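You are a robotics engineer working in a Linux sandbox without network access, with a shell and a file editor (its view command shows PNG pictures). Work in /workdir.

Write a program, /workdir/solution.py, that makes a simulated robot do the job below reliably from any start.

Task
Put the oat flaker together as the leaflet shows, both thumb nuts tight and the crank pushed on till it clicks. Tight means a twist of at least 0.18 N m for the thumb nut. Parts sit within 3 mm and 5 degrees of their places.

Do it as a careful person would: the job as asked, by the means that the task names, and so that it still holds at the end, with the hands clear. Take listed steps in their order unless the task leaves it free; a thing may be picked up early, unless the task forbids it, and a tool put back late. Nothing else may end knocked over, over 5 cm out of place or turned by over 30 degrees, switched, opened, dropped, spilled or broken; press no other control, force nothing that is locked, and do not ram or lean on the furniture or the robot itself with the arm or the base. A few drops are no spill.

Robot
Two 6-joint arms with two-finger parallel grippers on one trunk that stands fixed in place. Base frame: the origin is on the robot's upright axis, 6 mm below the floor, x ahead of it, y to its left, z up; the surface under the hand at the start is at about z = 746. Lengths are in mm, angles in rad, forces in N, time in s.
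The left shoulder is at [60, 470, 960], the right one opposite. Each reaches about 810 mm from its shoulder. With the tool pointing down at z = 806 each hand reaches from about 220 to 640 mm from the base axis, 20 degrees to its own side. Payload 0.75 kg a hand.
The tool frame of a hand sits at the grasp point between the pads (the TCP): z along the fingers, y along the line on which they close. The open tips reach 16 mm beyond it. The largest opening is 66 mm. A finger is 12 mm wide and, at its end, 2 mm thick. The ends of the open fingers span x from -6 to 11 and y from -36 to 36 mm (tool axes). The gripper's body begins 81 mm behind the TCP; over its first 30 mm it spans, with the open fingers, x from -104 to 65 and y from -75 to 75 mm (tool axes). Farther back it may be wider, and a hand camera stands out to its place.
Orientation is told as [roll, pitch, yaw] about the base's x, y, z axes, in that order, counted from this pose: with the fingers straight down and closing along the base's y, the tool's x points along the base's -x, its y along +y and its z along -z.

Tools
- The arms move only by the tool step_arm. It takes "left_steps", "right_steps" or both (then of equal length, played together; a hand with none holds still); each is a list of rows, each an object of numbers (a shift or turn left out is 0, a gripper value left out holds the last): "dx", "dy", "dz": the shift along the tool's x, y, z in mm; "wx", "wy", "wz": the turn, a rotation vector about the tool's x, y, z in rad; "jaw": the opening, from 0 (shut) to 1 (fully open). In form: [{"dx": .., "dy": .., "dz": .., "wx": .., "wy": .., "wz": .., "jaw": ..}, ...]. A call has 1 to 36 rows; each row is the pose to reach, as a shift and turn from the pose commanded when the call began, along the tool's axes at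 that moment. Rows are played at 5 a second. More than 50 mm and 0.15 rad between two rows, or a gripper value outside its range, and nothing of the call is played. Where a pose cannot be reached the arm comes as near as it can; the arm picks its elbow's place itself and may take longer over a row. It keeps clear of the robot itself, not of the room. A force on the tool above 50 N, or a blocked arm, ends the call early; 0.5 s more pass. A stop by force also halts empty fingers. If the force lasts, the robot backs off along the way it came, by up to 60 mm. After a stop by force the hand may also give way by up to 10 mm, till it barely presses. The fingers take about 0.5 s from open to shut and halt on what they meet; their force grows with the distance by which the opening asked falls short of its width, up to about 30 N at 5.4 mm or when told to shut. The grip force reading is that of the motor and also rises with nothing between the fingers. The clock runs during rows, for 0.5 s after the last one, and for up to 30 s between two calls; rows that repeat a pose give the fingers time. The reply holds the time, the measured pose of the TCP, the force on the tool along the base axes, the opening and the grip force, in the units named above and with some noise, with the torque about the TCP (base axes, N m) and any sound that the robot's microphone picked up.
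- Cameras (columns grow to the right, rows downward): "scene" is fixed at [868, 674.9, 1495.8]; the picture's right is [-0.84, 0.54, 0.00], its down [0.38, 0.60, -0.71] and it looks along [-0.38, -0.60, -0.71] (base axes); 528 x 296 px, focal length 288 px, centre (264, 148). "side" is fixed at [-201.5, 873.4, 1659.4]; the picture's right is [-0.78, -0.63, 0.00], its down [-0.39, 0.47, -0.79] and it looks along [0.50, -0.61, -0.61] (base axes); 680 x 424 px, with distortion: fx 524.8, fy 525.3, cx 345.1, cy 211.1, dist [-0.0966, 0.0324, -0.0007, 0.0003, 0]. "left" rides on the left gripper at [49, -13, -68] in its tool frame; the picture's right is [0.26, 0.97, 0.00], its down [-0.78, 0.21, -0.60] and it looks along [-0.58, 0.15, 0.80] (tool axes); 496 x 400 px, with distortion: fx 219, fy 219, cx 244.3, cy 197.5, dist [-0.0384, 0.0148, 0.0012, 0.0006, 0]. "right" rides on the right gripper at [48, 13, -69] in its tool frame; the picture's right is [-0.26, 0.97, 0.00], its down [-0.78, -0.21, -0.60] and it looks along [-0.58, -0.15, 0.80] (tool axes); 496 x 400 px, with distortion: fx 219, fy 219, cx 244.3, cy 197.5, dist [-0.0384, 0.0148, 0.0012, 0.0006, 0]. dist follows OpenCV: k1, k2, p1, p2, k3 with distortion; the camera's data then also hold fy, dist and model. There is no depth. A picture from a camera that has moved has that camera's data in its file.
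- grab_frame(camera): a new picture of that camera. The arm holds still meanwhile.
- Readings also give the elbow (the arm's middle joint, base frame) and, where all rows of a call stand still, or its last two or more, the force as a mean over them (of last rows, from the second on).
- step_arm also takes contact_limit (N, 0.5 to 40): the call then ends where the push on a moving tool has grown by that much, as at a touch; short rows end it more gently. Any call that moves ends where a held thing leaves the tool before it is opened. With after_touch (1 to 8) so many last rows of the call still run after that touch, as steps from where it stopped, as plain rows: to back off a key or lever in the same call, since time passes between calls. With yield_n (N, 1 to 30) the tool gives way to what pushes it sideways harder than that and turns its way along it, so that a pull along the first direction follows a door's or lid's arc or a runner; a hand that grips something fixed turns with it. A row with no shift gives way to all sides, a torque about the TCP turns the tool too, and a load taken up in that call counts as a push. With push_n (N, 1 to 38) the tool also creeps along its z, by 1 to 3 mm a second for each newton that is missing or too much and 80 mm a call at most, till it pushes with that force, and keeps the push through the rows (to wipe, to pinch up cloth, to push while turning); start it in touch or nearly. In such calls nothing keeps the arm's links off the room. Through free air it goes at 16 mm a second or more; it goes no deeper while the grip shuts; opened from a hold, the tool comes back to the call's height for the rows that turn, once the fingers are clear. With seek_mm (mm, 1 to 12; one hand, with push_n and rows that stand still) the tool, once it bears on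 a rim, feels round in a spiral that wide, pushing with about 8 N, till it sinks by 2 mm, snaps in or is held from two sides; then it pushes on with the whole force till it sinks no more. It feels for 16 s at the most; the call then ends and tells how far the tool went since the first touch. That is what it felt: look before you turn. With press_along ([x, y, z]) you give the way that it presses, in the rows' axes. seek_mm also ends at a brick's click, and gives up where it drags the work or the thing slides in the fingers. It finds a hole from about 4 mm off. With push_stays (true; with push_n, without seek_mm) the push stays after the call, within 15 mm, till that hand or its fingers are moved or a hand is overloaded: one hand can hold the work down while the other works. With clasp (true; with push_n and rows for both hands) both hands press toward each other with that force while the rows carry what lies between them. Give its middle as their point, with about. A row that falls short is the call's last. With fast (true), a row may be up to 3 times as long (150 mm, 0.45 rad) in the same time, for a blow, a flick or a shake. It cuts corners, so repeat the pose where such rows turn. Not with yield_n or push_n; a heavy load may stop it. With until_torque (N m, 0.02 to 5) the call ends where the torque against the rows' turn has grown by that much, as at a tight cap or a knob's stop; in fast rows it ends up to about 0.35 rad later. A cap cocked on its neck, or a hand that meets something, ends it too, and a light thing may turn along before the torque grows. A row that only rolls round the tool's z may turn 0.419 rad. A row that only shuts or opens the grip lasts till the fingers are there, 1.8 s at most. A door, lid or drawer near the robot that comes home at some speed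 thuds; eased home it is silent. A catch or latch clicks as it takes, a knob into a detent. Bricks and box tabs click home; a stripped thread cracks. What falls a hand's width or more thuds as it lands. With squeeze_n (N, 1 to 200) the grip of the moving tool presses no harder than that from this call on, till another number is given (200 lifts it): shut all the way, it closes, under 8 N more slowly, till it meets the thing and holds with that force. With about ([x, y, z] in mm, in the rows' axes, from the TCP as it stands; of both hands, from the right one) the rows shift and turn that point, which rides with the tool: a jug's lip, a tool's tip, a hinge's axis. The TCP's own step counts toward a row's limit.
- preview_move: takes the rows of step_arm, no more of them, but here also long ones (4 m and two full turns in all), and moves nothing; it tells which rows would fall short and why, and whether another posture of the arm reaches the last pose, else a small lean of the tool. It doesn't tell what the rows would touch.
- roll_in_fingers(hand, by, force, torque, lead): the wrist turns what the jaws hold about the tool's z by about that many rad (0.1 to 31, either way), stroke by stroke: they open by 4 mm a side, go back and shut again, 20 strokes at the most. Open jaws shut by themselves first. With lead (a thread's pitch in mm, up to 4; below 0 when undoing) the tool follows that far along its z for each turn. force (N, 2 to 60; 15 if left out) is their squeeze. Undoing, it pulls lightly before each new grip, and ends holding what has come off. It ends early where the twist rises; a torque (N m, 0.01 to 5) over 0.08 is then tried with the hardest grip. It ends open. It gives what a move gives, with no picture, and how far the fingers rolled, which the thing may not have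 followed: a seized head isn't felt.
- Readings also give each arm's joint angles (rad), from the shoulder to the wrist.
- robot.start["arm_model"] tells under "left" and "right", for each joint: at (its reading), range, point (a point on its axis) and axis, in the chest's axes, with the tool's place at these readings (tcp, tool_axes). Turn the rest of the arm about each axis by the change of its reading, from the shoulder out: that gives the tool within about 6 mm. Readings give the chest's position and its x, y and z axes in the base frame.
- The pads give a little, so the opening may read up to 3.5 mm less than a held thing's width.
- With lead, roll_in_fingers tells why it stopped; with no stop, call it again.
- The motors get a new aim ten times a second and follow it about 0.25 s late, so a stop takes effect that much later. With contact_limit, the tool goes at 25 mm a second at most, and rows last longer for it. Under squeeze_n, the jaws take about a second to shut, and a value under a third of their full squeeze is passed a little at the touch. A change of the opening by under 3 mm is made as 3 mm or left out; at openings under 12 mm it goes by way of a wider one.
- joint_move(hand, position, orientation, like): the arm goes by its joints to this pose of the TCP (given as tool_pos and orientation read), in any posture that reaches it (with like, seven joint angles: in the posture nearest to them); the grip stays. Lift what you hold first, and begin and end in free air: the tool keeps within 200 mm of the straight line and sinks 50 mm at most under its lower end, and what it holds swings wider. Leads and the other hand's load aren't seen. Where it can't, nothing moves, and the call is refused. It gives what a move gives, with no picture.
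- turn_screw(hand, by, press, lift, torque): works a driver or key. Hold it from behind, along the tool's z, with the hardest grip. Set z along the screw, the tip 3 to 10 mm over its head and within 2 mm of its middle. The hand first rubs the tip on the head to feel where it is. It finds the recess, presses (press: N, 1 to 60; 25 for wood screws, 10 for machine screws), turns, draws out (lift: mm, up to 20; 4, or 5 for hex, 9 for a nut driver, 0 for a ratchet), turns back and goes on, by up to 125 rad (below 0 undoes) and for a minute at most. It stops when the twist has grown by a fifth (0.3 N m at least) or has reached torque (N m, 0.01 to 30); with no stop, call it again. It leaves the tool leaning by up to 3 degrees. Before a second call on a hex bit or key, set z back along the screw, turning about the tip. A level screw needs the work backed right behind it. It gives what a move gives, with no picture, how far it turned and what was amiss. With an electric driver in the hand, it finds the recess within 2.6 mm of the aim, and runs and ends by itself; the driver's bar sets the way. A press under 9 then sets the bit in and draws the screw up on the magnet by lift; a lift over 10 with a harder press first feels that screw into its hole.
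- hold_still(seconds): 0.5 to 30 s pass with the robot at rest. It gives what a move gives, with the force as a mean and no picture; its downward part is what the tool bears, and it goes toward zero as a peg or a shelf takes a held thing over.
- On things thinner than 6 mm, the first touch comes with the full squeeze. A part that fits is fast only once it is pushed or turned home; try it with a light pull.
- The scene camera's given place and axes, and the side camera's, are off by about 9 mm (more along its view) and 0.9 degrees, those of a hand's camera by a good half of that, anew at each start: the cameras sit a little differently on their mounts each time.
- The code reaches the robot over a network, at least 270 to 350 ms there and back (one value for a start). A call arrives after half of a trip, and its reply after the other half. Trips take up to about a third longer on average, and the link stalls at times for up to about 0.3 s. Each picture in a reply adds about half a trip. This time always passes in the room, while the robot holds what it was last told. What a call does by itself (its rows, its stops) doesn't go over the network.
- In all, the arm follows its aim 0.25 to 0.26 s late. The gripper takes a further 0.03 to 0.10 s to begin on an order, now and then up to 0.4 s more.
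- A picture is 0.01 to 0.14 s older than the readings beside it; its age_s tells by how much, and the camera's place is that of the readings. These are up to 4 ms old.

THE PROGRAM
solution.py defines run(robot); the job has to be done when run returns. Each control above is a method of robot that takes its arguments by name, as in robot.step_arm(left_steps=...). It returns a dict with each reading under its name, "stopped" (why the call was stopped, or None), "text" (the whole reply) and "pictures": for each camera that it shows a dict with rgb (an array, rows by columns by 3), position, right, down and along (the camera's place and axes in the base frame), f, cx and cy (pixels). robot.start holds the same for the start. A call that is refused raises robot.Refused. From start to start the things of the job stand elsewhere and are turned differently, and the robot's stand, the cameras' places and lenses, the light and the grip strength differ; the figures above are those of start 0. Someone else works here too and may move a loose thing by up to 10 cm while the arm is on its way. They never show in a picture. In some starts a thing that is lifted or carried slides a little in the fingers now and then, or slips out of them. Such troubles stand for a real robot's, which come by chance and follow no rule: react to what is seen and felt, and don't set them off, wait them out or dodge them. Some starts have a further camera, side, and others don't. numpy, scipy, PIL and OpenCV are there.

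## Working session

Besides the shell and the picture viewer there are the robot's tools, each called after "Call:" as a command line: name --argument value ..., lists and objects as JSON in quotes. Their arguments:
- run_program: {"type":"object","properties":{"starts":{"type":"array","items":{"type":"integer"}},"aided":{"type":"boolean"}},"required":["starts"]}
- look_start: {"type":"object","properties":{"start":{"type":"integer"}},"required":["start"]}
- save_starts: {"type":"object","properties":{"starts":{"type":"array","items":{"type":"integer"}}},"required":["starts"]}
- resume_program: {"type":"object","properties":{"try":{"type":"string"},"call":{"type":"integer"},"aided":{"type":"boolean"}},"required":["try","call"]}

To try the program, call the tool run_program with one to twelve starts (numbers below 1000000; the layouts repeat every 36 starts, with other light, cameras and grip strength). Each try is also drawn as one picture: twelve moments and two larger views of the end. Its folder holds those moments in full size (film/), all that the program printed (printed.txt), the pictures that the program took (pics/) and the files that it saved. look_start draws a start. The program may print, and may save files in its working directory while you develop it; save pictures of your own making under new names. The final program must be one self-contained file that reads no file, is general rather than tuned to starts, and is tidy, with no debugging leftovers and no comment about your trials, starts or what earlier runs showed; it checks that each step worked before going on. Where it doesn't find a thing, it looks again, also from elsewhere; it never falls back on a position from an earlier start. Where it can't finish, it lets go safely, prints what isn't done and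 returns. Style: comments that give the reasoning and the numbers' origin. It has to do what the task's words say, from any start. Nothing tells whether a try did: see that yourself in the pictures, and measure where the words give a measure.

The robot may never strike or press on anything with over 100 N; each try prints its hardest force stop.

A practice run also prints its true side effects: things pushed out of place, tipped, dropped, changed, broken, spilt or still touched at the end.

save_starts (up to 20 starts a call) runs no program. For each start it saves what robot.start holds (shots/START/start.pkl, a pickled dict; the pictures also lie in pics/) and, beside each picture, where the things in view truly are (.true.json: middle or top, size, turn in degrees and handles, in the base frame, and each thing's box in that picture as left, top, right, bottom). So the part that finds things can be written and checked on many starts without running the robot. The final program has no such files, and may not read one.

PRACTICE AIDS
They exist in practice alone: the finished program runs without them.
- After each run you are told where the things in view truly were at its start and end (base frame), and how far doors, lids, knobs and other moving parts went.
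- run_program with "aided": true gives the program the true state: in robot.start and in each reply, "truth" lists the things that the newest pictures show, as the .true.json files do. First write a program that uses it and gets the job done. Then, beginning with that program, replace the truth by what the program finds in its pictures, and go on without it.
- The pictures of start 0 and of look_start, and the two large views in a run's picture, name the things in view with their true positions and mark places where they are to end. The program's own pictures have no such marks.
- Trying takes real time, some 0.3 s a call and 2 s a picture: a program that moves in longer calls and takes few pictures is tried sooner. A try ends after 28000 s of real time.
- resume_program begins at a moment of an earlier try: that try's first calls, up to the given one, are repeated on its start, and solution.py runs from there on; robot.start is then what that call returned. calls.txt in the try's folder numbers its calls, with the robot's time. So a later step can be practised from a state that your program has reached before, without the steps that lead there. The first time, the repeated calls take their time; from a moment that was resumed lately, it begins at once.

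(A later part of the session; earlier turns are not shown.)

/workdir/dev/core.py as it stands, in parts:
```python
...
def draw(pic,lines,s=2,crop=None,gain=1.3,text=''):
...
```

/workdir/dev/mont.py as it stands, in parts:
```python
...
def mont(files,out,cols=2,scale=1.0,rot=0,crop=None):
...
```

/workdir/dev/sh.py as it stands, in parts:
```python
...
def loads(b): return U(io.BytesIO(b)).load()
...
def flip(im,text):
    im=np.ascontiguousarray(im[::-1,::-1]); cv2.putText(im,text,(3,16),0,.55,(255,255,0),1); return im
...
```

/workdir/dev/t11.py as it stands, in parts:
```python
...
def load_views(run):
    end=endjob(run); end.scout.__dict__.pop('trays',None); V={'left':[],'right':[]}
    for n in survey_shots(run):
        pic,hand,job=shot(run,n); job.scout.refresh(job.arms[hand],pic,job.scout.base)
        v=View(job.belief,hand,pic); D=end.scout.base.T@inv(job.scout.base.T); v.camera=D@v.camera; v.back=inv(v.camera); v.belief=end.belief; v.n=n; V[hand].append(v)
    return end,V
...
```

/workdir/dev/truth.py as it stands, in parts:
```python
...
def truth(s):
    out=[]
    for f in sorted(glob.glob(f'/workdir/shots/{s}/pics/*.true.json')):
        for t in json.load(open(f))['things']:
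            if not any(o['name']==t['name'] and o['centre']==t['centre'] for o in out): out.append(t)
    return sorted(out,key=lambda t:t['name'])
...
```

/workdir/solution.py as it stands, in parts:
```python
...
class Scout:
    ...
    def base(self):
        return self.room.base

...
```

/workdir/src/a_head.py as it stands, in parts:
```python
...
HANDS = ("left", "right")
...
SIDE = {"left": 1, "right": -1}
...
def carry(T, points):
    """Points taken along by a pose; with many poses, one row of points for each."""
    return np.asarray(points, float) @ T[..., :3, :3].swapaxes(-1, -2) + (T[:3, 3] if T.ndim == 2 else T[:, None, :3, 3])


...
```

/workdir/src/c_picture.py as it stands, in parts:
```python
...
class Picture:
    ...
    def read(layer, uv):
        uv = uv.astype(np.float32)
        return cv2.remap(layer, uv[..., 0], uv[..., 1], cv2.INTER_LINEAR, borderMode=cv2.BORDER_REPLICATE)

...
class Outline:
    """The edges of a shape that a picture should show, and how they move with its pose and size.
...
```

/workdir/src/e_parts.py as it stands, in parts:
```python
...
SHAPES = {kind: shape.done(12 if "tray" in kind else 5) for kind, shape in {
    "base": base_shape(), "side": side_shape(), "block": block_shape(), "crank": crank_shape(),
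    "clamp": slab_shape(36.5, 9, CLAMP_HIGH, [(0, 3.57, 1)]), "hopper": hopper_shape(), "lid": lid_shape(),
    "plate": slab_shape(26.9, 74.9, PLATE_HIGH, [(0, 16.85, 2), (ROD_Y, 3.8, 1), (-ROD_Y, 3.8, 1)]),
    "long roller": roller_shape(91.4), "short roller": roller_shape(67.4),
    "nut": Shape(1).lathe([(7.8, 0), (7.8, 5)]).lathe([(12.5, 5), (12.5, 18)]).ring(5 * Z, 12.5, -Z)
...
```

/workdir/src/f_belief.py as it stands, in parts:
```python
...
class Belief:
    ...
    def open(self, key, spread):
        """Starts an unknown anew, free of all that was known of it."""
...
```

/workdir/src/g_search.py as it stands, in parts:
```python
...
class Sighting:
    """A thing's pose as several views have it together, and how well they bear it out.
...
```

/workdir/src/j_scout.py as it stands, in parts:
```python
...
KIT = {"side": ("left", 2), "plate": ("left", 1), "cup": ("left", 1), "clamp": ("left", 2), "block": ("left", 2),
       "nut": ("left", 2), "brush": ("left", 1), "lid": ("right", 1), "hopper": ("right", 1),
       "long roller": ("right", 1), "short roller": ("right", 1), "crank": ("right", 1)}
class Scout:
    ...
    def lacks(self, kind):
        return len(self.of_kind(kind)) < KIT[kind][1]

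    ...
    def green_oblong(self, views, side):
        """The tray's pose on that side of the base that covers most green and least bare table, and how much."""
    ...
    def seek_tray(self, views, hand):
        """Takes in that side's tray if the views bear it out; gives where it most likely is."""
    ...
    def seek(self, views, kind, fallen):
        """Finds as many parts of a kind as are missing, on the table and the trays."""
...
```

```bash
cd /workdir && cat src/j_scout.py
```

```text
# ---------------------------------------------------------------- seeing the work

# On which side of the base each kind of part is laid out, and how many there are.
KIT = {"side": ("left", 2), "plate": ("left", 1), "cup": ("left", 1), "clamp": ("left", 2), "block": ("left", 2),
       "nut": ("left", 2), "brush": ("left", 1), "lid": ("right", 1), "hopper": ("right", 1),
       "long roller": ("right", 1), "short roller": ("right", 1), "crank": ("right", 1)}


class Scout:
    """Finds the base, the trays and the parts, and keeps the belief about them fresh."""

    def __init__(self, belief, room, arms):
        self.belief, self.room, self.arms = belief, room, arms
        self.base, self.seated = None, dict.fromkeys(HANDS, 0)

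    def of_kind(self, *kinds):
        return [body for body in self.belief.bodies if body.kind in kinds]

    @property
    def trays(self):
        return self.of_kind("left tray", "right tray")

    @property
    def flaker(self):
        return [self.base] + [body for body in self.belief.bodies if body.fitted]

    @property
    def loose(self):
        return [body for body in self.of_kind(*KIT) if not body.fitted and not body.hand]

    def lacks(self, kind):
        return len(self.of_kind(kind)) < KIT[kind][1]

    def on_base(self, point):
        return carry(self.base.T, np.multiply(point, self.belief.size))

    def floor_under(self, points):
        """The height of the tray's floor or the table under each point."""
        height = np.full(len(points), self.on_base(-BASE_HIGH * Z)[2])
        for tray in self.trays:
            inside = (np.abs(carry(inv(tray.T), points)[:, :2]) < np.array([165, 140]) * self.belief.size).all(1)
            height[inside] += TRAY_FLOOR * self.belief.size
        return height

    def check_seat(self, arm, pic):
        """The open fingers in the picture tell how the camera sits on the hand."""
        belief, hand = self.belief, arm.hand
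        if self.seated[hand] < 3 and arm.width > 65.5:
            M, H = belief.sight(hand, arm.tool, belief.tool_rows(hand), sized=False)
            match = Match(pic, open_fingers(), M, 1.0, H @ belief.P @ H.T + belief.FLOOR / 4, tries=8)
            if match.share > .6 and match.surprise < 5:
                belief.accept(match, M, H, 1.0)
                self.seated[hand] += 1

    def refresh(self, arm, pic, body, extra=None):
        """Takes in a body if the picture shows it about where it is expected.

        Gives True if so, False if it is plainly not there, and None if the picture can't tell.
        """
        match, usual = self.belief.match(arm.hand, pic, body, extra), LOOKS[body.kind][2]
        if match.share > .7 * usual and match.length > 45 and match.seen > .2 and match.surprise < 5:
            if extra is not None:
                self.belief.loosen(body, extra)
            self.belief.take(arm.hand, body, match)
            return True
        return False if match.seen > .6 and match.length > 60 and match.all_round < .5 * usual else None

    def glance(self, arm):
        """A picture, with the camera's place checked against the base and the sides on it."""
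        pic = arm.look()
        self.check_seat(arm, pic)
        for body in self.flaker:
            if body.kind in ("base", "side", "plate"):
                self.refresh(arm, pic, body)
        return pic

    def review(self, arm, pic):
        """Checks the loose things near the camera, and forgets those that are gone; gives these."""
        eye, gone = self.belief.camera(arm.hand)[:3, 3], []
        for body in sorted(self.trays + self.loose, key=lambda b: -b.shape.radius):
            if np.linalg.norm(body.T[:3, 3] - eye) < 300 + body.shape.radius:
                if self.refresh(arm, pic, body) is False and not self.refresh(arm, pic, body, (5, 5, 1, .03, .03, .15)):
                    self.belief.bodies.remove(body)
                    gone.append(body)
        return gone

    def find_base(self):
        arm, belief = self.arms["right"], self.belief
        for x, y in ((380, -80), (420, -10), (330, -190), (300, -60), (450, -150)):
            arm.travel(pose((x, y, 1070), leaning(.3, 20 * DEG)))
            pic = arm.look()
            self.check_seat(arm, pic)
            view = View(belief, "right", pic)
            # the table is at about 746, give or take the robot's stand and the uncorrected arm
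            rough = view.guesses("base", np.eye(4), spots_about(pose((490, -60, 760)), (200, 240), 8),
                                 np.arange(-24, 25, 6) * DEG, view.unexplained())
            P = np.diag(np.square((12, 12, 20, .05, .05, .06)))
            matches = [view.match(SHAPES["base"], T, P) for T in distinct(SHAPES["base"], rough, 6)]
            for match in sorted(matches, key=lambda m: -m.share):
                if match.share > .5 and match.seen > .6 and view.paint("base", match) > .6:
                    T = view.camera @ match.T
                    self.base = belief.add(Body("base", level(T[:3, 3], yaw_of(T))), (40, 40, 30, .0005, .0005, .15))
                    belief.take("right", self.base, match)
                    self.room.frame = self.base.T
                    return
        raise Trouble("the base is not to be seen")

    def calibrate(self, arm):
        """Views of the base from several sides tell the joints' zero errors apart from the base's place."""
        inward, good = -SIDE[arm.hand], 0
        for turn, tilt, roll in ((0, 25, 0), (.7, 5, 0), (-.8, 35, 0), (-.2, 55, 1.3), (.3, 45, -1), (-.4, 15, .5),
                                 (0, 40, 0), (.5, 25, 0)):
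            arm.view(self.on_base((0, 0, 40)), 215, turn * inward, tilt * DEG, roll * inward)
            pic = arm.look()
            self.check_seat(arm, pic)
            match = self.belief.match(arm.hand, pic, self.base, tries=4 if good > 1 else 12)
            if match.share > .52 and match.seen > .5:
                self.belief.take(arm.hand, self.base, match)
                self.room.frame = self.base.T
                good += 1
            if good >= 5:
                return
        if good < 3:
            raise Trouble(f"the {arm.hand} camera can't make out the base")

    def green_oblong(self, views, side):
        """The tray's pose on that side of the base that covers most green and least bare table, and how much."""
        step, half = 5, 90
        centre = self.room.frame @ pose((60, side * 500, -BASE_HIGH))
        spots = spots_about(centre, (step * half,) * 2, step) + TRAY_FLOOR * Z
        votes, voters = np.zeros(len(spots)), np.full(len(spots), 1e-3)
        for view in views:
            points = carry(view.back, spots)
            shown = view.shows(points, view.robot)
            votes += shown * view.lookup(view.colour["green"] - .7 * view.colour["pale"], points)
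            voters += shown
        plan, best = (votes / voters).reshape(2 * half + 1, -1).astype(np.float32), (-np.inf, None)
        box = tuple(round(length * self.belief.size / step) for length in (280, 330))
        for degrees in range(-88, 90, 2):
            askew = cv2.warpAffine(plan, cv2.getRotationMatrix2D((half, half), -degrees, 1), plan.shape)
            _, most, _, (v, u) = cv2.minMaxLoc(cv2.blur(askew, box, borderType=cv2.BORDER_CONSTANT))
            if most > best[0]:
                best = most, centre @ level(0 * Z, degrees * DEG) @ pose(step * np.array([u - half, v - half, 0]))
        return best

    def seek_tray(self, views, hand):
        """Takes in that side's tray if the views bear it out; gives where it most likely is."""
        kind = hand + " tray"
        if self.of_kind(kind):
            return self.of_kind(kind)[0].T
        cover, T = self.green_oblong(views, SIDE[hand])
        sighting = Sighting(kind, T, (6, 6, 1.5, .004, .004, .03), views)
        if cover > .55 and sighting.merit > .6:
            self.belief.add(Body(kind, sighting.T), (2, 2, 1, .003, .003, .008))
        return T if cover > .15 else self.room.frame @ pose((-30, SIDE[hand] * 320, -BASE_HIGH))

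    def seek(self, views, kind, fallen):
        """Finds as many parts of a kind as are missing, on the table and the trays."""
        # small parts may stand aslant on a tray's rim
        shape, lean = SHAPES[kind], .2 if kind in ("nut", "cup") else .1 if fallen else .05
        spread = (4, 4, 3, lean, lean, .15)
        for view in views[::-1]:
            if not self.lacks(kind):
                return
            if (kind, fallen) not in view.leads:
                under = level(view.camera[:3, 3] + 100 * view.camera[:3, 2])
                spots = spots_about(under, (340, 340), 4 if shape.radius < 40 else 6)
                # the cradles hold the rollers 4 mm above the floor
                spots[:, 2] = self.floor_under(spots) + 3 * ("roller" in kind)
                spots = spots[carry(inv(self.room.frame), spots)[:, 0] > -240]
                free = view.unexplained()
                rough = [guess for rest, yaws in rests(kind, self.belief.size, fallen)
                         for guess in view.guesses(kind, rest, spots, yaws, free)]
                view.leads[kind, fallen] = [T for T in distinct(shape, rough, 8 if fallen else 5)
                                            if Sighting(kind, T, spread, [view]).merit > .4]
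            order = sorted(views, key=lambda other: other is not view)
            sightings = [Sighting(kind, T, spread, order) for T in view.leads[kind, fallen]]
            for best in sorted(sightings, key=lambda s: -s.merit):
                if best.merit > .72 and self.lacks(kind) and self.room.free(shape, best.T, self.trays) > -3:
                    self.belief.add(Body(kind, best.T), (3, 3, 2, .05, .05, .05))

    def survey(self, hand, kinds, near=None):
        """Looks about a point, or that side's tray, till no part of these kinds is missing; says if none is."""
        arm, views, side = self.arms[hand], [], SIDE[hand]
        self.arms[OTHER[hand]].park()
        self.room.unseen = True
        outlooks = [(-100, -70, -.3, 0), (-100, 100, .2, 0), (80, 100, .4, 10), (80, -70, -.4, 10), (-10, 10, .9, 25),
                    (-10, 10, -.8, 25), (-170, 10, 0, -10), (170, 10, 0, 15), (-20, -170, -.6, 5), (-20, 200, .6, 5)]
        if near is not None:
            outlooks = [(0, 0, -.4, 5), (0, 0, .6, 15)] + outlooks
        try:
            for i, (ahead, out, turn, tilt) in enumerate(outlooks):
                tray = self.seek_tray(views if i >= 4 else [], hand)
                point = (tray[:3, 3] if near is None else near) + self.room.frame[:3, :3] @ [ahead, side * out, 0]
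                with contextlib.suppress(NoWay):
                    arm.view(point, 300, yaw_of(self.room.frame) - arm.heading(point) + side * turn, tilt * DEG)
                    pic = self.glance(arm)
                    kinds = set(kinds) | {body.kind for body in self.review(arm, pic)}
                    views = views[-5:] + [View(self.belief, hand, pic)]
                if i >= 3:
                    self.seek_tray(views, hand)
                if i >= 1 and (self.of_kind(hand + " tray") or i >= 6):
                    for kind in filter(kinds.__contains__, KIT):
                        self.seek(views, kind, fallen=near is not None or i >= 7)
                    if not any(self.lacks(kind) for kind in KIT if kind in kinds):
                        return True
            return False
        finally:
            self.room.unseen = False

    def find_again(self, gone):
        """Seeks things that are not where they were: first there, then about the trays and the base."""
        last = np.r_[gone[0].T[:2, 3], self.room.table]
        hand = "left" if last[1] > 0 else "right"
        places = [(hand, last)] * (len(self.trays) == 2) + [(hand, None), (OTHER[hand], None)]
        for hand, near in places + [(hand, self.on_base(-BASE_HIGH * Z))]:
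            if self.survey(hand, list(filter(self.lacks, KIT)), near):
                return
        raise Trouble("not to be seen: " + ", ".join(filter(self.lacks, KIT)))
```

```bash
cd /workdir && cat src/k_plan.py dev/hooks.py dev/mk.sh dev/t14.py dev/core.py dev/sh.py dev/cmp.py dev/truth.py dev/x1.py
```

```text
# ---------------------------------------------------------------- choosing a grip

PAD = np.array([3.2, 0, 11])  # the middle of what grips, in the tool frame: the fingers touch near their tips
# Where a part may be pinched: the point between the pads, the line on which they close, the
# width there, and what it costs beside the best place.
PINCHES = {
    "side": [((0, 0, 76), Y, 18, 0)], "block": [((0, 0, 11), Y, 18, 0)], "clamp": [((0, 0, 10), Y, 18, 0)],
    "plate": [((0, y, 8.5), X, 53.8, y / 70) for y in (0, 30, 55)], "nut": [((0, 0, 12), X, 25, 0)],
    "cup": [((0, 0, 44), X, 55, 0), ((26, 0, 44), X, 3, .8)], "brush": [((0, 0, 66), X, 15, 0)],
    "long roller": [((0, -1, 0), X, 34, 0)], "short roller": [((0, 0, 0), X, 34, 0)],
    "hopper": [((46, 0, 76), X, 2.7, 0)], "lid": [((0, 0, 31), X, 24, 0)],
    "crank": [((0, -10, 0), rot(a * DEG * Y) @ Z, 21.6, 0) for a in (-30, -15, 0, 15, 30)],
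}


class Grips:
    """All ways of holding a kind of part, as tool poses in the part's frame."""

    def __init__(self, kind, size):
        found, part = [], (SHAPES[kind], np.eye(4), size)
        for point, axis, width, cost in PINCHES[kind]:
            first = Y if kind == "crank" else -Z
            # a thin wall can only be reached from above its rim
            leans = np.arange(-45, 46, 7.5) if width < 6 else np.arange(-180, 180, 7.5)
            for lean, sign in itertools.product(leans * DEG, (1, -1)):
                z = rot(lean * axis) @ first
                R = np.c_[np.cross(sign * axis, z), sign * axis, z]
                G = pose(np.multiply(point, size) - R @ PAD, R)
                shapes = Room.hand_shapes(width * size + 6)[2 * (width < 6):]
                if all(apart(shape, (G @ T)[None], 1, *part, 5)[0] > margin + .5 for shape, T, margin in shapes):
                    found.append((G, width * size, cost))
        self.poses, self.widths, self.costs = (np.array(column) for column in zip(*found))


def withdrawn(tools, distance):
    """Tool poses drawn back and up, in the plane between the fingers."""
    y, z = tools[..., :3, 1], tools[..., :3, 2]
    back = tools.copy()
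    back[..., :3, 3] += distance * unit(Z - y[..., 2:] * y - z)
    return back


class Stop:
    """A place where a part is taken up or set down, with the cost of each grip there for each hand.

    `poses` are the part's equivalent poses, `lift` is its straight way out and `spare` how much
    wider than the part the fingers open.  Room is checked only for grips that a plan would use.
    """

    def __init__(self, planner, poses, lift, spare, toll=0.0):
        self.planner, self.poses, self.lift, self.spare, self.toll = planner, poses, lift, spare, toll
        self.tools = poses[None] @ planner.grips.poses[:, None]
        down = -self.tools[..., 2, 2]
        fit = down > .25
        self.costs = np.full((2,) + down.shape, np.inf)
        self.checked = np.zeros(self.costs.shape, bool)
        for cost, hand in zip(self.costs, HANDS):
            # upright is steadiest; with the camera on the far side the wrist is wound up
            cost[fit] = strain(hand, self.way(self.tools[fit])).max(0) + 1.5 * (1 - down[fit])
            cost += planner.grips.costs[:, None] / 2

    def way(self, tools):
        lifts = [np.pad(t * self.lift[:, None], ((0, 1), (3, 0))) for t in (0, .5, 1)]
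        return np.array([tools + lift for lift in lifts] + [withdrawn(tools, 25), withdrawn(tools, 55)])

    def check(self, side, grip):
        """Adds the cost of tight room to that grip's best poses; says if there was any left to check."""
        costs, checked, planner = self.costs[side, grip], self.checked[side, grip], self.planner
        if checked[costs.argmin()]:
            return False
        some = [i for i in np.argsort(costs) if np.isfinite(costs[i]) and not checked[i]][:6]
        tools = self.way(self.tools[grip, some]).reshape(-1, 4, 4)
        opening = min(66, planner.grips.widths[grip] + self.spare)
        any_gap = planner.room.clearance(HANDS[side], tools, opening, but=[planner.body], cap=3, alone=True)
        loose_gap = planner.room.beside(tools, opening, planner.neighbours, 12)
        any_gap, loose_gap = (g.reshape(-1, len(some)).min(0) for g in (any_gap, loose_gap))
        costs[some] += np.where(any_gap > -.5, .25 * (3 - any_gap) ** 1.5 + 2.5 * (1 - loose_gap / 12) ** 2, np.inf)
        checked[some] = True
        return True


class Planner:
    """Finds the hand and grip that take a part to its seat, if need be by way of spots on the table."""

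    REGRIP = 3.0  # the cost of setting a part down and taking it anew

    def __init__(self, scout, body):
        self.scout, self.room, self.body, self.size = scout, scout.room, body, scout.belief.size
        self.grips = Grips(body.kind, self.size)
        self.neighbours = [(b.shape, b.T, self.size) for b in scout.loose if b is not body]

    def stop_at(self, T, toll=0.0):
        return Stop(self, turned(T, *SYMMETRY[self.body.kind]), 40 * Z, 10, toll)

    def spots(self):
        """Free places on the table before the base, where both arms reach, and on the trays."""
        body, scout, found = self.body, self.scout, []
        ways = [way for way in rests(body.kind, self.size, True) if np.abs(way[0][2, :3]).max() > .99]
        fallen = np.abs(body.T[2, :3] - ways[0][0][2, :3]).max() > .75
        points = carry(self.room.frame, [(-140, y, 0) for y in (0, 50, -50, 100, -100)]
                       + [(x, y, 0) for x in (-120, -40, 40) for y in (240, -240)])
        points[:, 2] = scout.floor_under(points)
        for point, (rest, yaws) in itertools.product(points, ways if fallen else ways[:1]):
            for yaw in np.arange(0, yaws[-1] + .01, 30 * DEG):
                T = level(point, yaw) @ rest
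                if self.room.free(body.shape, T, [body] + scout.trays) > 12 and self.room.free(body.shape, T, [body]) > 1:
                    found.append(self.stop_at(T, self.REGRIP))
        return found

    @staticmethod
    def cheapest(start, spots, goal):
        """The cost and the legs (from, to, hand's number, grip) of the best way, as far as costs are known."""
        holding, ways = start.costs.min(2), []
        there = np.array([spot.costs.min(2) for spot in spots])
        came, best = [], (np.inf, [])
        for _ in range(4 if spots else 1):
            total = holding + goal.costs.min(2)
            if total.min() < best[0]:
                grip, to, legs = np.unravel_index(total.argmin(), total.shape), goal, []
                for taken_at, put_with in zip(came[::-1], ways[::-1]):
                    legs.insert(0, (spots[taken_at[grip]], to, *grip))
                    to, grip = legs[0][0], np.unravel_index(put_with[taken_at[grip]], total.shape)
                best = total.min(), [(start, to, *grip)] + legs
            if spots:
                put = (holding + there).reshape(len(spots), -1)
                taken = there + (put.min(1) + [spot.toll for spot in spots])[:, None, None]
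                ways.append(put.argmin(1))
                came.append(taken.argmin(0))
                holding = taken.min(0)
        return best

    def first_leg(self, seats, lift):
        """The cost in all, the hand, its grip and the width, and the spot to go to first (None: the seat)."""
        start, goal, spots = self.stop_at(self.body.T), Stop(self, seats, lift, 4), []
        while True:
            cost, legs = self.cheapest(start, spots, goal)
            if any(stop.check(side, grip) for *ends, side, grip in legs for stop in ends):
                continue
            if cost > self.REGRIP + .5 and not spots and (spots := self.spots()):
                continue
            if not legs:
                raise NoWay(f"no grip takes the {self.body.kind} to its place")
            _, to, side, grip = legs[0]
            tool = start.tools[grip, start.costs[side, grip].argmin()]
            return cost, HANDS[side], tool, self.grips.widths[grip], None if to is goal else to.poses


# ======== development hooks (not part of the final program)
import pickle as _pk, time as _tm, traceback as _tb, sys as _sys, io as _io, os as _os
np.set_printoptions(precision=2,suppress=True,linewidth=200)
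_NS=globals(); _S=dict(n=0,pics=0,t=0,job=None,log=None,shots=[],cpu=_tm.process_time())
def LOG(*a):
    if _S['log'] is None: _S['log']=open('log.txt','w')
    _S['log'].write('%4d %6.1f '%(_S['n'],_S['t'])+' '.join(('%.2f'%x if isinstance(x,float) else str(x)) for x in a)+'\n'); _S['log'].flush()
class _P(_pk.Pickler):
    def persistent_id(s,o):
        if isinstance(o,type) and _NS.get(o.__name__) is o: return ('c',o.__name__)
        if isinstance(o,Shape):
            for k,v in SHAPES.items():
                if v is o: return ('s',k)
        if isinstance(o,_Spy) or type(o).__name__ in('Robot','Fake'): return ('r',0)
class _U(_pk.Unpickler):
    def persistent_load(s,p): return _NS[p[1]] if p[0]=='c' else SHAPES[p[1]] if p[0]=='s' else _S.get('robot')
def _dumps(o): f=_io.BytesIO(); _P(f).dump(o); return f.getvalue()
def _loads(b): return _U(_io.BytesIO(b)).load()
class _Spy:
    def __init__(s,r): s._r=r; s.start=r.start; s.Refused=r.Refused
    def __getattr__(s,name):
        def call(**k):
            try: r=getattr(s._r,name)(**k)
            except s.Refused as e: LOG('REFUSED',name,e); raise
            finally: _S['n']+=1
            _S['t']=r.get('time_s',_S['t']); _S['last']=r if name!='grab_frame' else _S.get('last')
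            if name=='grab_frame': _S['raw']=r['pictures'][k['camera']]; _S['truth']=r.get('truth')
            odd=[l for l in r.get('text','').split('\n') if l and not l.startswith(('time_s','left_','right_','chest','stops so far','left joints allow','right joints allow'))]
            if odd and name!='grab_frame': LOG('TEXT',name,' | '.join(odd))
            return r
        return call
def _wrap(cls,name,before=None,after=None):
    f=getattr(cls,name)
    def g(*a,**k):
        if before: before(*a,**k)
        r=f(*a,**k)
        if after: after(r,*a,**k)
        return r
    setattr(cls,name,g)
def _looked(pic,arm):
    pic.n=_S['pics']; _S['pics']+=1; LOG('PIC',pic.n,arm.hand)
    _os.makedirs('shots',exist_ok=True); _pk.dump(dict(raw=_S['raw'],hand=arm.hand,job=_dumps(_S['job']),n=_S['n']),open('shots/%03d.pkl'%pic.n,'wb'))
_wrap(Arm,'look',after=_looked)
def _matched(m,B,h,pic,body,*a,**k):
    if m.share>0:
        C=B.camera(h); d=gap(C@m.T,B.where(body))
        LOG('  match',body.kind+('*' if body.hand else ''),'share %.2f len %d seen %.2f sur %.1f'%(m.share,m.length,m.seen,m.surprise),d[:3],d[3:]/DEG)
_wrap(Belief,'match',after=_matched)
_wrap(Survey,'find',after=lambda r,s,kind,*a,**k: r and LOG('  find',kind,' ; '.join('%.2f s%.2f p%.2f u%.1f %s'%(f[0],f[2].share,f[2].paint,f[2].surprise,np.round(f[1][:3,3]).astype(int)) for f in r[:3])))
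def _followed(r,arm,path,speed,*a,**k):
    d=gap(arm.tool,tool_at(arm.hand,path[-1])); LOG('  move',arm.hand,'v%d'%speed,'to',np.round(arm.tool[:3,3],1),'err',np.round(d[:3],1),np.round(d[3:]/DEG,1),'w %.1f'%arm.width,'F',_S['last'][arm.hand+'_ft_force'])
_wrap(Arm,'follow',after=_followed)
def _report(job):
    B=job.belief; LOG('size',B.size)
    for h in HANDS: LOG(h,'zero',B['zero',h]*1e3,'give',B['give',h]*1e3,'seat',B['seat',h]*[1,1,1,1e3,1e3,1e3],'learnt',np.round(job.arms[h].learnt.ravel()*1e3))
    for b in B.bodies: T=B.where(b); LOG('BODY',b.kind,np.round(carry(T,b.shape.middle*B.size),1),'yaw %.0f tilt %.1f'%(yaw_of(T)/DEG,math.acos(min(1,T[2,2]))/DEG),'fitted' if b.fitted else '')
def _check(name): _os.makedirs('cp',exist_ok=True); _pk.dump(dict(job=_dumps(_S['job']),n=_S['n']),open('cp/%04d.pkl'%_S['n'],'wb')); LOG('CHECKPOINT',name,'cpu %.0f'%(_tm.process_time()-_S['cpu']))
_wrap(Job,'__init__',before=lambda job,robot: _S.update(job=job))
_wrap(Job,'prepare',after=lambda r,job: (_report(job),_check('prepared')))
_run=run
def run(robot):
    _S['robot']=spy=_Spy(robot)
    try:
        if 'RESUME' in _NS:
            cp=_pk.load(open(RESUME,'rb')); _S['n']=cp['n']; _S['job']=job=_loads(cp['job']); _S['last']=robot.start; resumed(job)
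        else: _run(spy)
    except Exception: LOG(_tb.format_exc()); print(_tb.format_exc()[-700:])
    finally:
        if _S['job']: _report(_S['job']); _check('end')
#!/bin/bash
# usage: mk.sh [extra.py ...]  -> solution.py with dev hooks
cd /workdir; cat src/*.py dev/hooks.py "$@" > solution.py; python -m py_compile solution.py
# dry planning of all steps
from t11 import *
def prepared(run):
    f='/workdir/dev/prep_%s.pkl'%run
    if os.path.exists(f): return loads(open(f,'rb').read())
    def fix(j): j.scout.base=j.room.base; j.room.frame=j.room.base.T; j.scout.__dict__.pop('trays',None); return j
    import t11,sh
    l0=sh.loads; sh.loads=lambda b: fix(l0(b))
    job,V=load_views(run); sh.loads=l0
    for h in HANDS:
        job.scout.seek_tray(V[h],h); [job.scout.seek(V[h],k,False) for k in KIT if KIT[k][0]==h]
    class P(pickle.Pickler):
        def persistent_id(s,o):
            if isinstance(o,type) and NS.get(o.__name__) is o: return ('c',o.__name__)
            if isinstance(o,Shape): return ('s',[k for k,v in SHAPES.items() if v is o][0])
    P(open(f,'wb')).dump(job); return job
if __name__=='__main__':
  for run in sys.argv[1:]:
    t=time.time(); job=prepared(run); sc=job.scout; B=job.belief; job.room.unseen=False; out=[]
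    print(run,'base',sc.base.T[:3,3].round(),'t %.0f'%(time.time()-t),'trays',len(sc.trays),'MISSING',[k for k in KIT if sc.lacks(k)]); t0=time.time()
    for st in leaflet():
        cand=[b for b in sc.loose if b.kind==st.kind]
        if not cand: continue
        T=sc.base.T@pose(st.seat*B.size); u=sc.base.T[:3,:3]@st.way; b=cand[0]; t=time.time()
        try:
            c,h,tool,w,spot=Planner(sc,b).first_leg(turned(shifted(T,u*st.drop),*((Y,0) if st.kind=='crank' else SYMMETRY[st.kind])),u*(st.mouth*B.size+10))
            out.append('%s %.1f %s%s t%d%s'%(st.kind[:5],c,h[0],'' if spot is None else '>',math.acos(-tool[2,2])/DEG,' (%ds)'%(time.time()-t) if time.time()-t>3 else ''))
        except NoWay: out.append(st.kind+' NOWAY (%ds)'%(time.time()-t))
        b.T=T; b.fitted=True
    print('   ','; '.join(out),'| %.0fs'%(time.time()-t0))
import glob,sys
import os; os.environ["OMP_NUM_THREADS"]=os.environ["OPENBLAS_NUM_THREADS"]="1"
sys.path.insert(0,'/workdir/dev')
for f in sorted(glob.glob('/workdir/src/*.py')): exec(compile(open(f).read(),f,'exec'))
from data import pics,lab
from mont import mont
import json,pickle,time
SC=np.array(json.load(open('/workdir/dev/scales.json')))*.9627
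np.set_printoptions(precision=2,suppress=True,linewidth=180)
def draw(pic,lines,s=2,crop=None,gain=1.3,text=''):
    im=cv2.resize(np.clip(pic.rgb*gain,0,255).astype(np.uint8),None,fx=s,fy=s,interpolation=cv2.INTER_CUBIC)
    for l in lines:
        if l is None or not l.length: continue
        f=getattr(l,'found',np.ones(len(l.uv))*-1)
        for uv,k in zip(l.uv,f):
            u,v=np.round((uv+.5)*s-.5).astype(int); r=0 if s<3 else 1
            cv2.circle(im,(u,v),r,(0,255,255) if k<0 else (0,255,0) if k>.35 else (255,0,0),-1)
    if crop is not None:
        x0,y0,w,h=crop; x0=int(np.clip(x0,0,pic.w-w)); y0=int(np.clip(y0,0,pic.h-h)); im=im[y0*s:(y0+h)*s,x0*s:(x0+w)*s].copy()
    cv2.putText(im,text,(3,16),0,.55,(255,255,0),1)
    return im
def cov(*s): return np.diag(np.array(s,float)**2)
"""sh.py RUN n,n,.. [scale cols crop]: pictures with the belief (as it was when taken, or of the end with END=1) drawn in"""
import sys,os
sys.path.insert(0,'/workdir/dev')
import core; from core import *
import io
NS=vars(core)
class U(pickle.Unpickler):
    def persistent_load(s,p): return NS[p[1]] if p[0]=='c' else SHAPES[p[1]] if p[0]=='s' else None
def loads(b): return U(io.BytesIO(b)).load()
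def rdir(run): return run if '/' in run else '/workdir/runs/'+run
def shot(run,n):
    d=pickle.load(open('%s/shots/%03d.pkl'%(rdir(run),n),'rb')); return Picture(d['raw']),d['hand'],loads(d['job'])
def endjob(run,i=-1): return loads(pickle.load(open(sorted(glob.glob(rdir(run)+'/cp/*.pkl'))[i],'rb'))['job'])
def lines(B,hand,pic):
    back=inv(B.camera(hand)); return [Outline(pic,b.shape,back@B.where(b),B.size,B.covers(hand,b)) for b in B.bodies]
def flip(im,text):
    im=np.ascontiguousarray(im[::-1,::-1]); cv2.putText(im,text,(3,16),0,.55,(255,255,0),1); return im
if __name__=='__main__':
    run=sys.argv[1]; s=float(sys.argv[3]) if len(sys.argv)>3 else 1; cols=int(sys.argv[4]) if len(sys.argv)>4 else 3
    crop=tuple(map(int,sys.argv[5].split(','))) if len(sys.argv)>5 else None; ims=[]
    for n in map(int,sys.argv[2].split(',')):
        pic,hand,job=shot(run,n)
        im=draw(pic,[] if os.environ.get('RAW') else lines(job.belief,hand,pic),int(math.ceil(s)),crop)
        if s!=math.ceil(s): im=cv2.resize(im,None,fx=s/math.ceil(s),fy=s/math.ceil(s),interpolation=cv2.INTER_AREA)
        ims.append(flip(im,'%d %s'%(n,hand)))
    mont(ims,'/workdir/dev/m.png',cols)
"""cmp.py RUN...: the last BODY report against the truth at the start"""
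import sys,re,glob,json,numpy as np
sys.path.insert(0,'/workdir/dev')
from truth import truth
def bodies(run,which=0):
    L=open(run+'/log.txt').read().split('\n'); blocks=[];cur=None
    for l in L:
        if ' size ' in l: cur=[]; blocks.append(cur)
        m=re.search(r'BODY (.*?) \[(.*?)\] yaw (\S+) tilt (\S+)',l)
        if m: cur.append((m[1],np.array(m[2].split(),float),float(m[3]),float(m[4])))
    return blocks[which]
for run in sys.argv[1:]:
    s=int(run.rstrip('/').split('start')[-1]); T=truth(s if s<38 else s%36); B=bodies(run)
    out=[]
    for t in T:
        c=np.array(t['centre']); d=[np.linalg.norm((b[1]-c)[:2])+.3*abs((b[1]-c)[2]) for b in B]; i=int(np.argmin(d))
        out.append('%s:%s %s'%(t['name'],B[i][0],np.round(B[i][1]-c).astype(int)) if d[i]<25 else '%s:MISSING'%t['name'])
    print(run,len(B),'; '.join(out))
import json,glob,sys
def truth(s):
    out=[]
    for f in sorted(glob.glob(f'/workdir/shots/{s}/pics/*.true.json')):
        for t in json.load(open(f))['things']:
            if not any(o['name']==t['name'] and o['centre']==t['centre'] for o in out): out.append(t)
    return sorted(out,key=lambda t:t['name'])
if __name__=='__main__':
    for s in sys.argv[1:]:
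        print('start',s)
        for t in truth(s): print('  ',t['name'].ljust(14),t['centre'],t['size'],t['yaw'],t['tilt'],t['foot_top_z'],{k:v for k,v in t.items() if k not in('name','centre','size','yaw','tilt','foot_top_z','box')} or '')
def _survey(self, arm):
    side = 1 if arm.hand == "left" else -1
    for ahead, out, turn, tilt in ((-130, 250, -.3, 0), (-130, 420, .2, 0), (50, 420, .4, 10), (50, 250, -.4, 10), (-40, 330, .9, 25), (-40, 330, -.8, 25)):
        centre = self.on_base((ahead, side * out, -BASE_HIGH))
        try: arm.view(centre, 300, yaw_of(self.base.T) - arm.heading(centre) + side * turn, tilt * DEG)
        except Trouble as e: LOG('TROUBLE',e); continue
        LOG('SURVEY'); self.glance(arm)
Scout.survey=_survey
```

```bash
cd /workdir; cat dev/t11.py; ls runs; ls shots | head -50 | tr '\n' ' '; python dev/truth.py 0
```

```text
from sh import *
import re
from truth import truth
NAME={'flaker side':'side','bearing block':'block','bearing clamp':'clamp','flake cup':'cup','top plate':'plate','flaker brush':'brush','hopper lid':'lid','thumb nut':'nut'}
def survey_shots(run):
    L=open(rdir(run)+'/log.txt').read().split('\n'); return [int(L[i+1].split()[3]) for i,l in enumerate(L) if 'SURVEY' in l]
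def load_views(run):
    end=endjob(run); end.scout.__dict__.pop('trays',None); V={'left':[],'right':[]}
    for n in survey_shots(run):
        pic,hand,job=shot(run,n); job.scout.refresh(job.arms[hand],pic,job.scout.base)
        v=View(job.belief,hand,pic); D=end.scout.base.T@inv(job.scout.base.T); v.camera=D@v.camera; v.back=inv(v.camera); v.belief=end.belief; v.n=n; V[hand].append(v)
    return end,V
if __name__=='__main__':
  NV=int(os.environ.get('NV',4))
  for run in sys.argv[1:]:
    job,V=load_views(run); sc=job.scout; B=job.belief; TR=truth(int(run.split('start')[1])); log=[]
    init=Sighting.__init__
    def spy(s,kind,T,spread,views,but=()):
        init(s,kind,T,spread,views,but)
        if len(views)>1: log.append((s,spread[0]<2))
    Sighting.__init__=spy
    t=time.time()
    for h in HANDS:
        sc.place_tray(h,V[h][:NV]); [sc.seek(V[h][:NV],k) for k in KIT if KIT[k][0]==h]
    Sighting.__init__=init
    def ok(kind,T):
        c=carry(T,SHAPES[kind].middle*B.size); return any(NAME.get(x['name'],x['name'])==kind and np.linalg.norm(c[:2]-x["centre"][:2])<17 for x in TR)
    print(run,'t %.0f'%(time.time()-t),'trays',['%.2f'%s.share for s,_ in log if 'tray' in s.kind],'MISSING',[k for k in KIT if sc.lacks(k)],'WRONG',[(b.kind,b.T[:3,3].round()) for b in B.bodies if b.kind in KIT and not ok(b.kind,b.T)])
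    print('   true',' '.join('%s %.2f'%(s.kind[:5],s.merit) for s,f in log if any(b.T is s.T or np.allclose(b.T,s.T) for b in B.bodies) and ok(s.kind,s.T)))
    print('   false',' '.join('%s%s %.2f/%.1f/%.2f'%('*'*f,s.kind[:5],s.merit,s.weight,s.paint) for s,f in sorted(log,key=lambda x:-x[0].merit) if s.kind in KIT and not ok(s.kind,s.T) and s.merit>.5))
002_start1
004_start0
005_start0
006_start0
006_start1
007_start18
007_start8
008_start18
009_start18
010_start0
010_start20
010_start32
010_start6
011_start1
011_start10
011_start14
011_start2
011_start3
011_start4
011_start5
011_start7
011_start8
011_start9
0 1 10 11 12 13 14 15 16 17 18 19 2 20 21 22 23 24 25 26 27 28 29 3 30 31 32 33 34 35 36 37 4 5 6 7 72 73 8 9 start 0
   bearing block  [622.0, 467.0, 756.0] [17.0, 69.0, 19.0] 112.0 0 [746.0, 765.0] 
   bearing block  [625.0, 205.0, 760.0] [17.0, 69.0, 19.0] -81.0 0 [751.0, 770.0] 
   bearing clamp  [402.0, 349.0, 759.0] [17.0, 69.0, 15.0] -142.0 0 [751.0, 766.0] 
   bearing clamp  [487.0, 240.0, 759.0] [17.0, 69.0, 15.0] 84.0 0 [751.0, 766.0] 
   crank          [484.0, -432.0, 761.0] [90.0, 21.0, 63.0] -2.0 90 [751.0, 772.0] 
   flake cup      [479.0, 360.0, 776.0] [53.0, 52.0, 50.0] -81.0 0 [751.0, 801.0] 
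   flaker brush   [486.0, 296.0, 806.0] [18.0, 18.0, 110.0] -81.0 0 [751.0, 861.0] 
   flaker side    [587.0, 387.0, 806.0] [17.0, 105.0, 109.0] -81.0 0 [751.0, 860.0] 
   flaker side    [596.0, 330.0, 806.0] [17.0, 105.0, 109.0] -81.0 0 [751.0, 860.0] 
   hopper         [659.0, -281.0, 792.0] [92.0, 90.0, 82.0] -92.0 0 [751.0, 833.0] 
   hopper lid     [633.0, -408.0, 769.0] [95.0, 95.0, 36.0] 147.0 0 [751.0, 787.0] 
   long roller    [530.0, -312.0, 772.0] [32.0, 32.0, 152.0] 178.0 90 [753.0, 791.0] 
   short roller   [459.0, -298.0, 772.0] [32.0, 32.0, 129.0] 178.0 90 [753.0, 791.0] 
   thumb nut      [354.0, 437.0, 755.0] [25.0, 25.0, 17.0] 75.0 0 [746.0, 763.0] 
   thumb nut      [450.0, 458.0, 755.0] [25.0, 25.0, 17.0] 7.0 0 [746.0, 763.0] 
   top plate      [415.0, 216.0, 758.0] [143.0, 51.0, 13.0] -81.0 0 [751.0, 764.0] 
```

View /workdir/start0/pics/000_side.png

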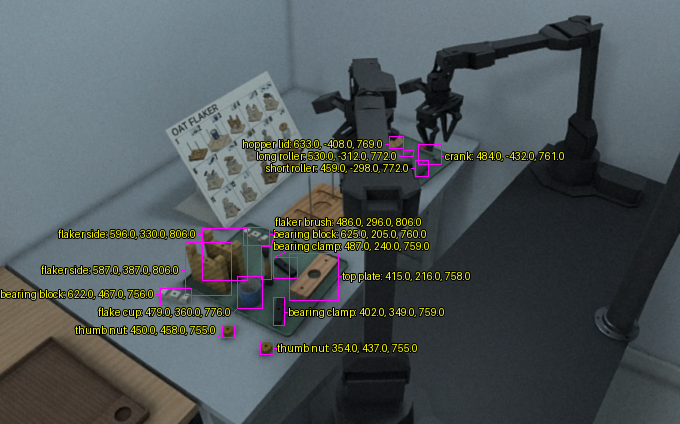

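```bash
cd /workdir && sed -i 's/B.covers(hand,b)/B.covers(hand,[b])/' dev/sh.py && cat > dev/t16.py <<'EOF'
# detection statistics with the present code
from t11 import *
import t11,sh
def views(run):
    def fix(j): j.scout.base=j.room.base; j.room.frame=j.room.base.T; j.scout.__dict__.pop('trays',None); return j
    l0=sh.loads; sh.loads=lambda b: fix(l0(b))
    job,V=load_views(run); sh.loads=l0; return job,V
if __name__=='__main__':
  for run in sys.argv[1:]:
    job,V=views(run); sc=job.scout; out=[]
    for h in HANDS:
        for n in (4,6):
            c,T=sc.green_oblong(V[h][:n],SIDE[h]); s=Sighting(h+' tray',T,(6,6,1.5,.004,.004,.03),V[h][:n]); out.append('%.2f/%.2f'%(c,s.merit))
    print(run,out)
EOF
cd dev && (python t16.py 011_start{1,2,3,4,5} > /tmp/a.txt & python t16.py 011_start{7,8,9,10,14} > /tmp/b.txt; wait; cat /tmp/a.txt /tmp/b.txt)
```

```text
011_start1 ['0.55/0.83', '0.55/0.84', '0.53/0.89', '0.51/0.91']
011_start2 ['0.58/0.89', '0.56/0.93', '0.53/0.93', '0.54/0.93']
011_start3 ['0.59/0.94', '0.59/0.97', '0.61/0.85', '0.60/0.85']
011_start4 ['0.51/0.96', '0.49/0.99', '0.52/0.53', '0.53/0.62']
011_start5 ['0.64/0.93', '0.63/0.95', '0.61/0.87', '0.61/0.91']
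011_start7 ['0.40/0.97', '0.39/1.00', '0.51/0.85', '0.51/0.87']
011_start8 ['0.57/0.90', '0.55/0.94', '0.56/0.89', '0.56/0.92']
011_start9 ['0.54/0.86', '0.53/0.89', '0.51/0.96', '0.50/0.96']
011_start10 ['0.52/0.80', '0.50/0.81', '0.59/0.83', '0.58/0.86']
011_start14 ['0.57/0.95', '0.55/0.97', '0.62/0.89', '0.62/0.89']
```

```bash
cd /workdir && sed -i 's/if cover > .55 and sighting.merit > .6:/if cover > .3 and sighting.merit > .55:/' src/j_scout.py && cat > dev/t17.py <<'EOF'
from t16 import *
NV=int(os.environ.get('NV',6))
for run in sys.argv[1:]:
    job,V=views(run); sc=job.scout; B=job.belief; TR=truth(int(run.split('start')[1])); log=[]
    init=Sighting.__init__
    def spy(s,kind,T,spread,views,but=()):
        init(s,kind,T,spread,views,but)
        if len(views)>1: log.append(s)
    Sighting.__init__=spy
    t=time.time()
    for h in HANDS:
        sc.seek_tray(V[h][:NV],h); [sc.seek(V[h][:NV],k,False) for k in KIT if KIT[k][0]==h]
    Sighting.__init__=init
    def ok(kind,T):
        c=carry(T,SHAPES[kind].middle*B.size); return any(NAME.get(x['name'],x['name'])==kind and np.linalg.norm(c[:2]-x["centre"][:2])<19 for x in TR)
    print(run,'t %.0f'%(time.time()-t),'trays',len(sc.trays),'MISSING',[k for k in KIT if sc.lacks(k)],'WRONG',[(b.kind,b.T[:3,3].round()) for b in B.bodies if b.kind in KIT and not ok(b.kind,b.T)])
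    print('   weak true',' '.join('%s %.2f'%(s.kind[:5],s.merit) for s in log if any(np.allclose(b.T,s.T) for b in B.bodies) and ok(s.kind,s.T) and s.merit<.85), '| rejected true',' '.join('%s %.2f/%.1f/%.2f'%(s.kind[:5],s.merit,s.weight,s.paint) for s in log if s.kind in KIT and sc.lacks(s.kind) and ok(s.kind,s.T) and s.merit<=.72))
    print('   false',' '.join('%s %.2f/%.1f/%.2f'%(s.kind[:5],s.merit,s.weight,s.paint) for s in sorted(log,key=lambda x:-x.merit) if s.kind in KIT and not ok(s.kind,s.T) and s.merit>.55))
    class P(pickle.Pickler):
        def persistent_id(s,o):
            if isinstance(o,type) and NS.get(o.__name__) is o: return ('c',o.__name__)
            if isinstance(o,Shape): return ('s',[k for k,v in SHAPES.items() if v is o][0])
    P(open('/workdir/dev/prep_%s.pkl'%run,'wb')).dump(job)
EOF
cd dev && rm -f prep_*.pkl; (python t17.py 011_start{1,2,3,4,5} > /tmp/a.txt & python t17.py 011_start{7,8,9,10,14} > /tmp/b.txt; wait; cat /tmp/a.txt /tmp/b.txt)
```

```text
011_start1 t 28 trays 2 MISSING ['clamp', 'block', 'nut'] WRONG []
   weak true block 0.84 long  0.82 short 0.78 crank 0.75 | rejected true clamp 0.58/1.4/0.97 clamp 0.66/1.5/0.98 block 0.65/2.0/0.95 block 0.68/1.9/0.95 nut 0.70/3.9/0.99 nut 0.72/3.9/0.98 nut 0.66/3.9/0.97 nut 0.68/3.9/0.98 nut 0.69/3.9/0.98 nut 0.55/1.7/0.91 nut 0.64/2.0/0.93
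   false nut 0.57/2.0/0.98
011_start2 t 15 trays 2 MISSING [] WRONG []
   weak true side 0.84 side 0.84 block 0.83 nut 0.76 brush 0.80 long  0.84 crank 0.85 | rejected true 
   false short 0.63/2.9/0.68 crank 0.59/4.2/0.59
011_start3 t 12 trays 2 MISSING [] WRONG []
   weak true nut 0.78 short 0.74 | rejected true 
   false 
011_start4 t 21 trays 2 MISSING [] WRONG []
   weak true hoppe 0.84 crank 0.83 | rejected true 
   false crank 0.57/3.7/0.60
011_start5 t 10 trays 2 MISSING [] WRONG []
   weak true block 0.83 | rejected true 
   false crank 0.62/3.9/0.62
011_start7 t 21 trays 2 MISSING [] WRONG []
   weak true nut 0.74 crank 0.85 | rejected true 
   false 
011_start8 t 22 trays 2 MISSING [] WRONG []
   weak true block 0.80 crank 0.85 | rejected true 
   false 
011_start9 t 14 trays 2 MISSING ['block'] WRONG []
   weak true side 0.72 side 0.83 block 0.78 nut 0.84 nut 0.73 crank 0.83 | rejected true 
   false 
011_start10 t 23 trays 2 MISSING ['nut'] WRONG []
   weak true clamp 0.74 clamp 0.75 block 0.75 short 0.80 | rejected true nut 0.70/3.0/1.00 nut 0.71/0.5/1.00 nut 0.40/0.4/0.97 nut 0.57/1.6/0.95
   false short 0.61/2.1/0.79
011_start14 t 10 trays 2 MISSING [] WRONG []
   weak true short 0.85 crank 0.83 | rejected true 
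   false 
```

```bash
cd /workdir/dev && cat > t18.py <<'EOF'
from t16 import *
run=sys.argv[1]; job,V=views(run); prep=loads(open('/workdir/dev/prep_%s.pkl'%run,'rb').read()); B=prep.belief; ims=[]
for i in map(int,sys.argv[3].split(',')):
    v=V[sys.argv[2]][i]
    ims.append(flip(draw(v.pic,[Outline(v.pic,b.shape,v.back@b.T,B.size) for b in B.bodies],1),str(v.n)))
mont(ims,'/workdir/dev/m.png',3)
EOF
python t18.py 011_start1 left 0,1,2,3,4,5; python truth.py 1 9 | grep -i "start\|block\|clamp\|nut"
```

```text
start 1
   bearing block  [590.0, 306.0, 747.0] [17.0, 71.0, 19.0] 164.0 0 [738.0, 757.0] 
   bearing block  [639.0, 354.0, 743.0] [17.0, 71.0, 19.0] -170.0 0 [733.0, 752.0] 
   bearing clamp  [456.0, 161.0, 741.0] [17.0, 71.0, 16.0] -95.0 0 [733.0, 748.0] 
   bearing clamp  [413.0, 262.0, 745.0] [17.0, 71.0, 16.0] 15.0 0 [738.0, 753.0] 
   thumb nut      [512.0, 273.0, 746.0] [25.0, 25.0, 17.0] -76.0 0 [738.0, 755.0] 
   thumb nut      [283.0, 288.0, 742.0] [25.0, 25.0, 17.0] -63.0 0 [733.0, 750.0] 
start 9
   bearing block  [622.0, 406.0, 753.0] [17.0, 71.0, 19.0] -154.0 0 [744.0, 763.0] 
   bearing block  [442.0, 130.0, 753.0] [17.0, 71.0, 19.0] -89.0 0 [744.0, 763.0] 
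   bearing clamp  [275.0, 238.0, 752.0] [17.0, 71.0, 15.0] -170.0 0 [744.0, 759.0] 
   bearing clamp  [558.0, 284.0, 756.0] [17.0, 71.0, 15.0] -27.0 0 [749.0, 764.0] 
   thumb nut      [345.0, 441.0, 753.0] [25.0, 25.0, 17.0] -28.0 0 [744.0, 761.0] 
   thumb nut      [451.0, 206.0, 757.0] [25.0, 25.0, 17.0] -115.0 0 [749.0, 766.0] 
```

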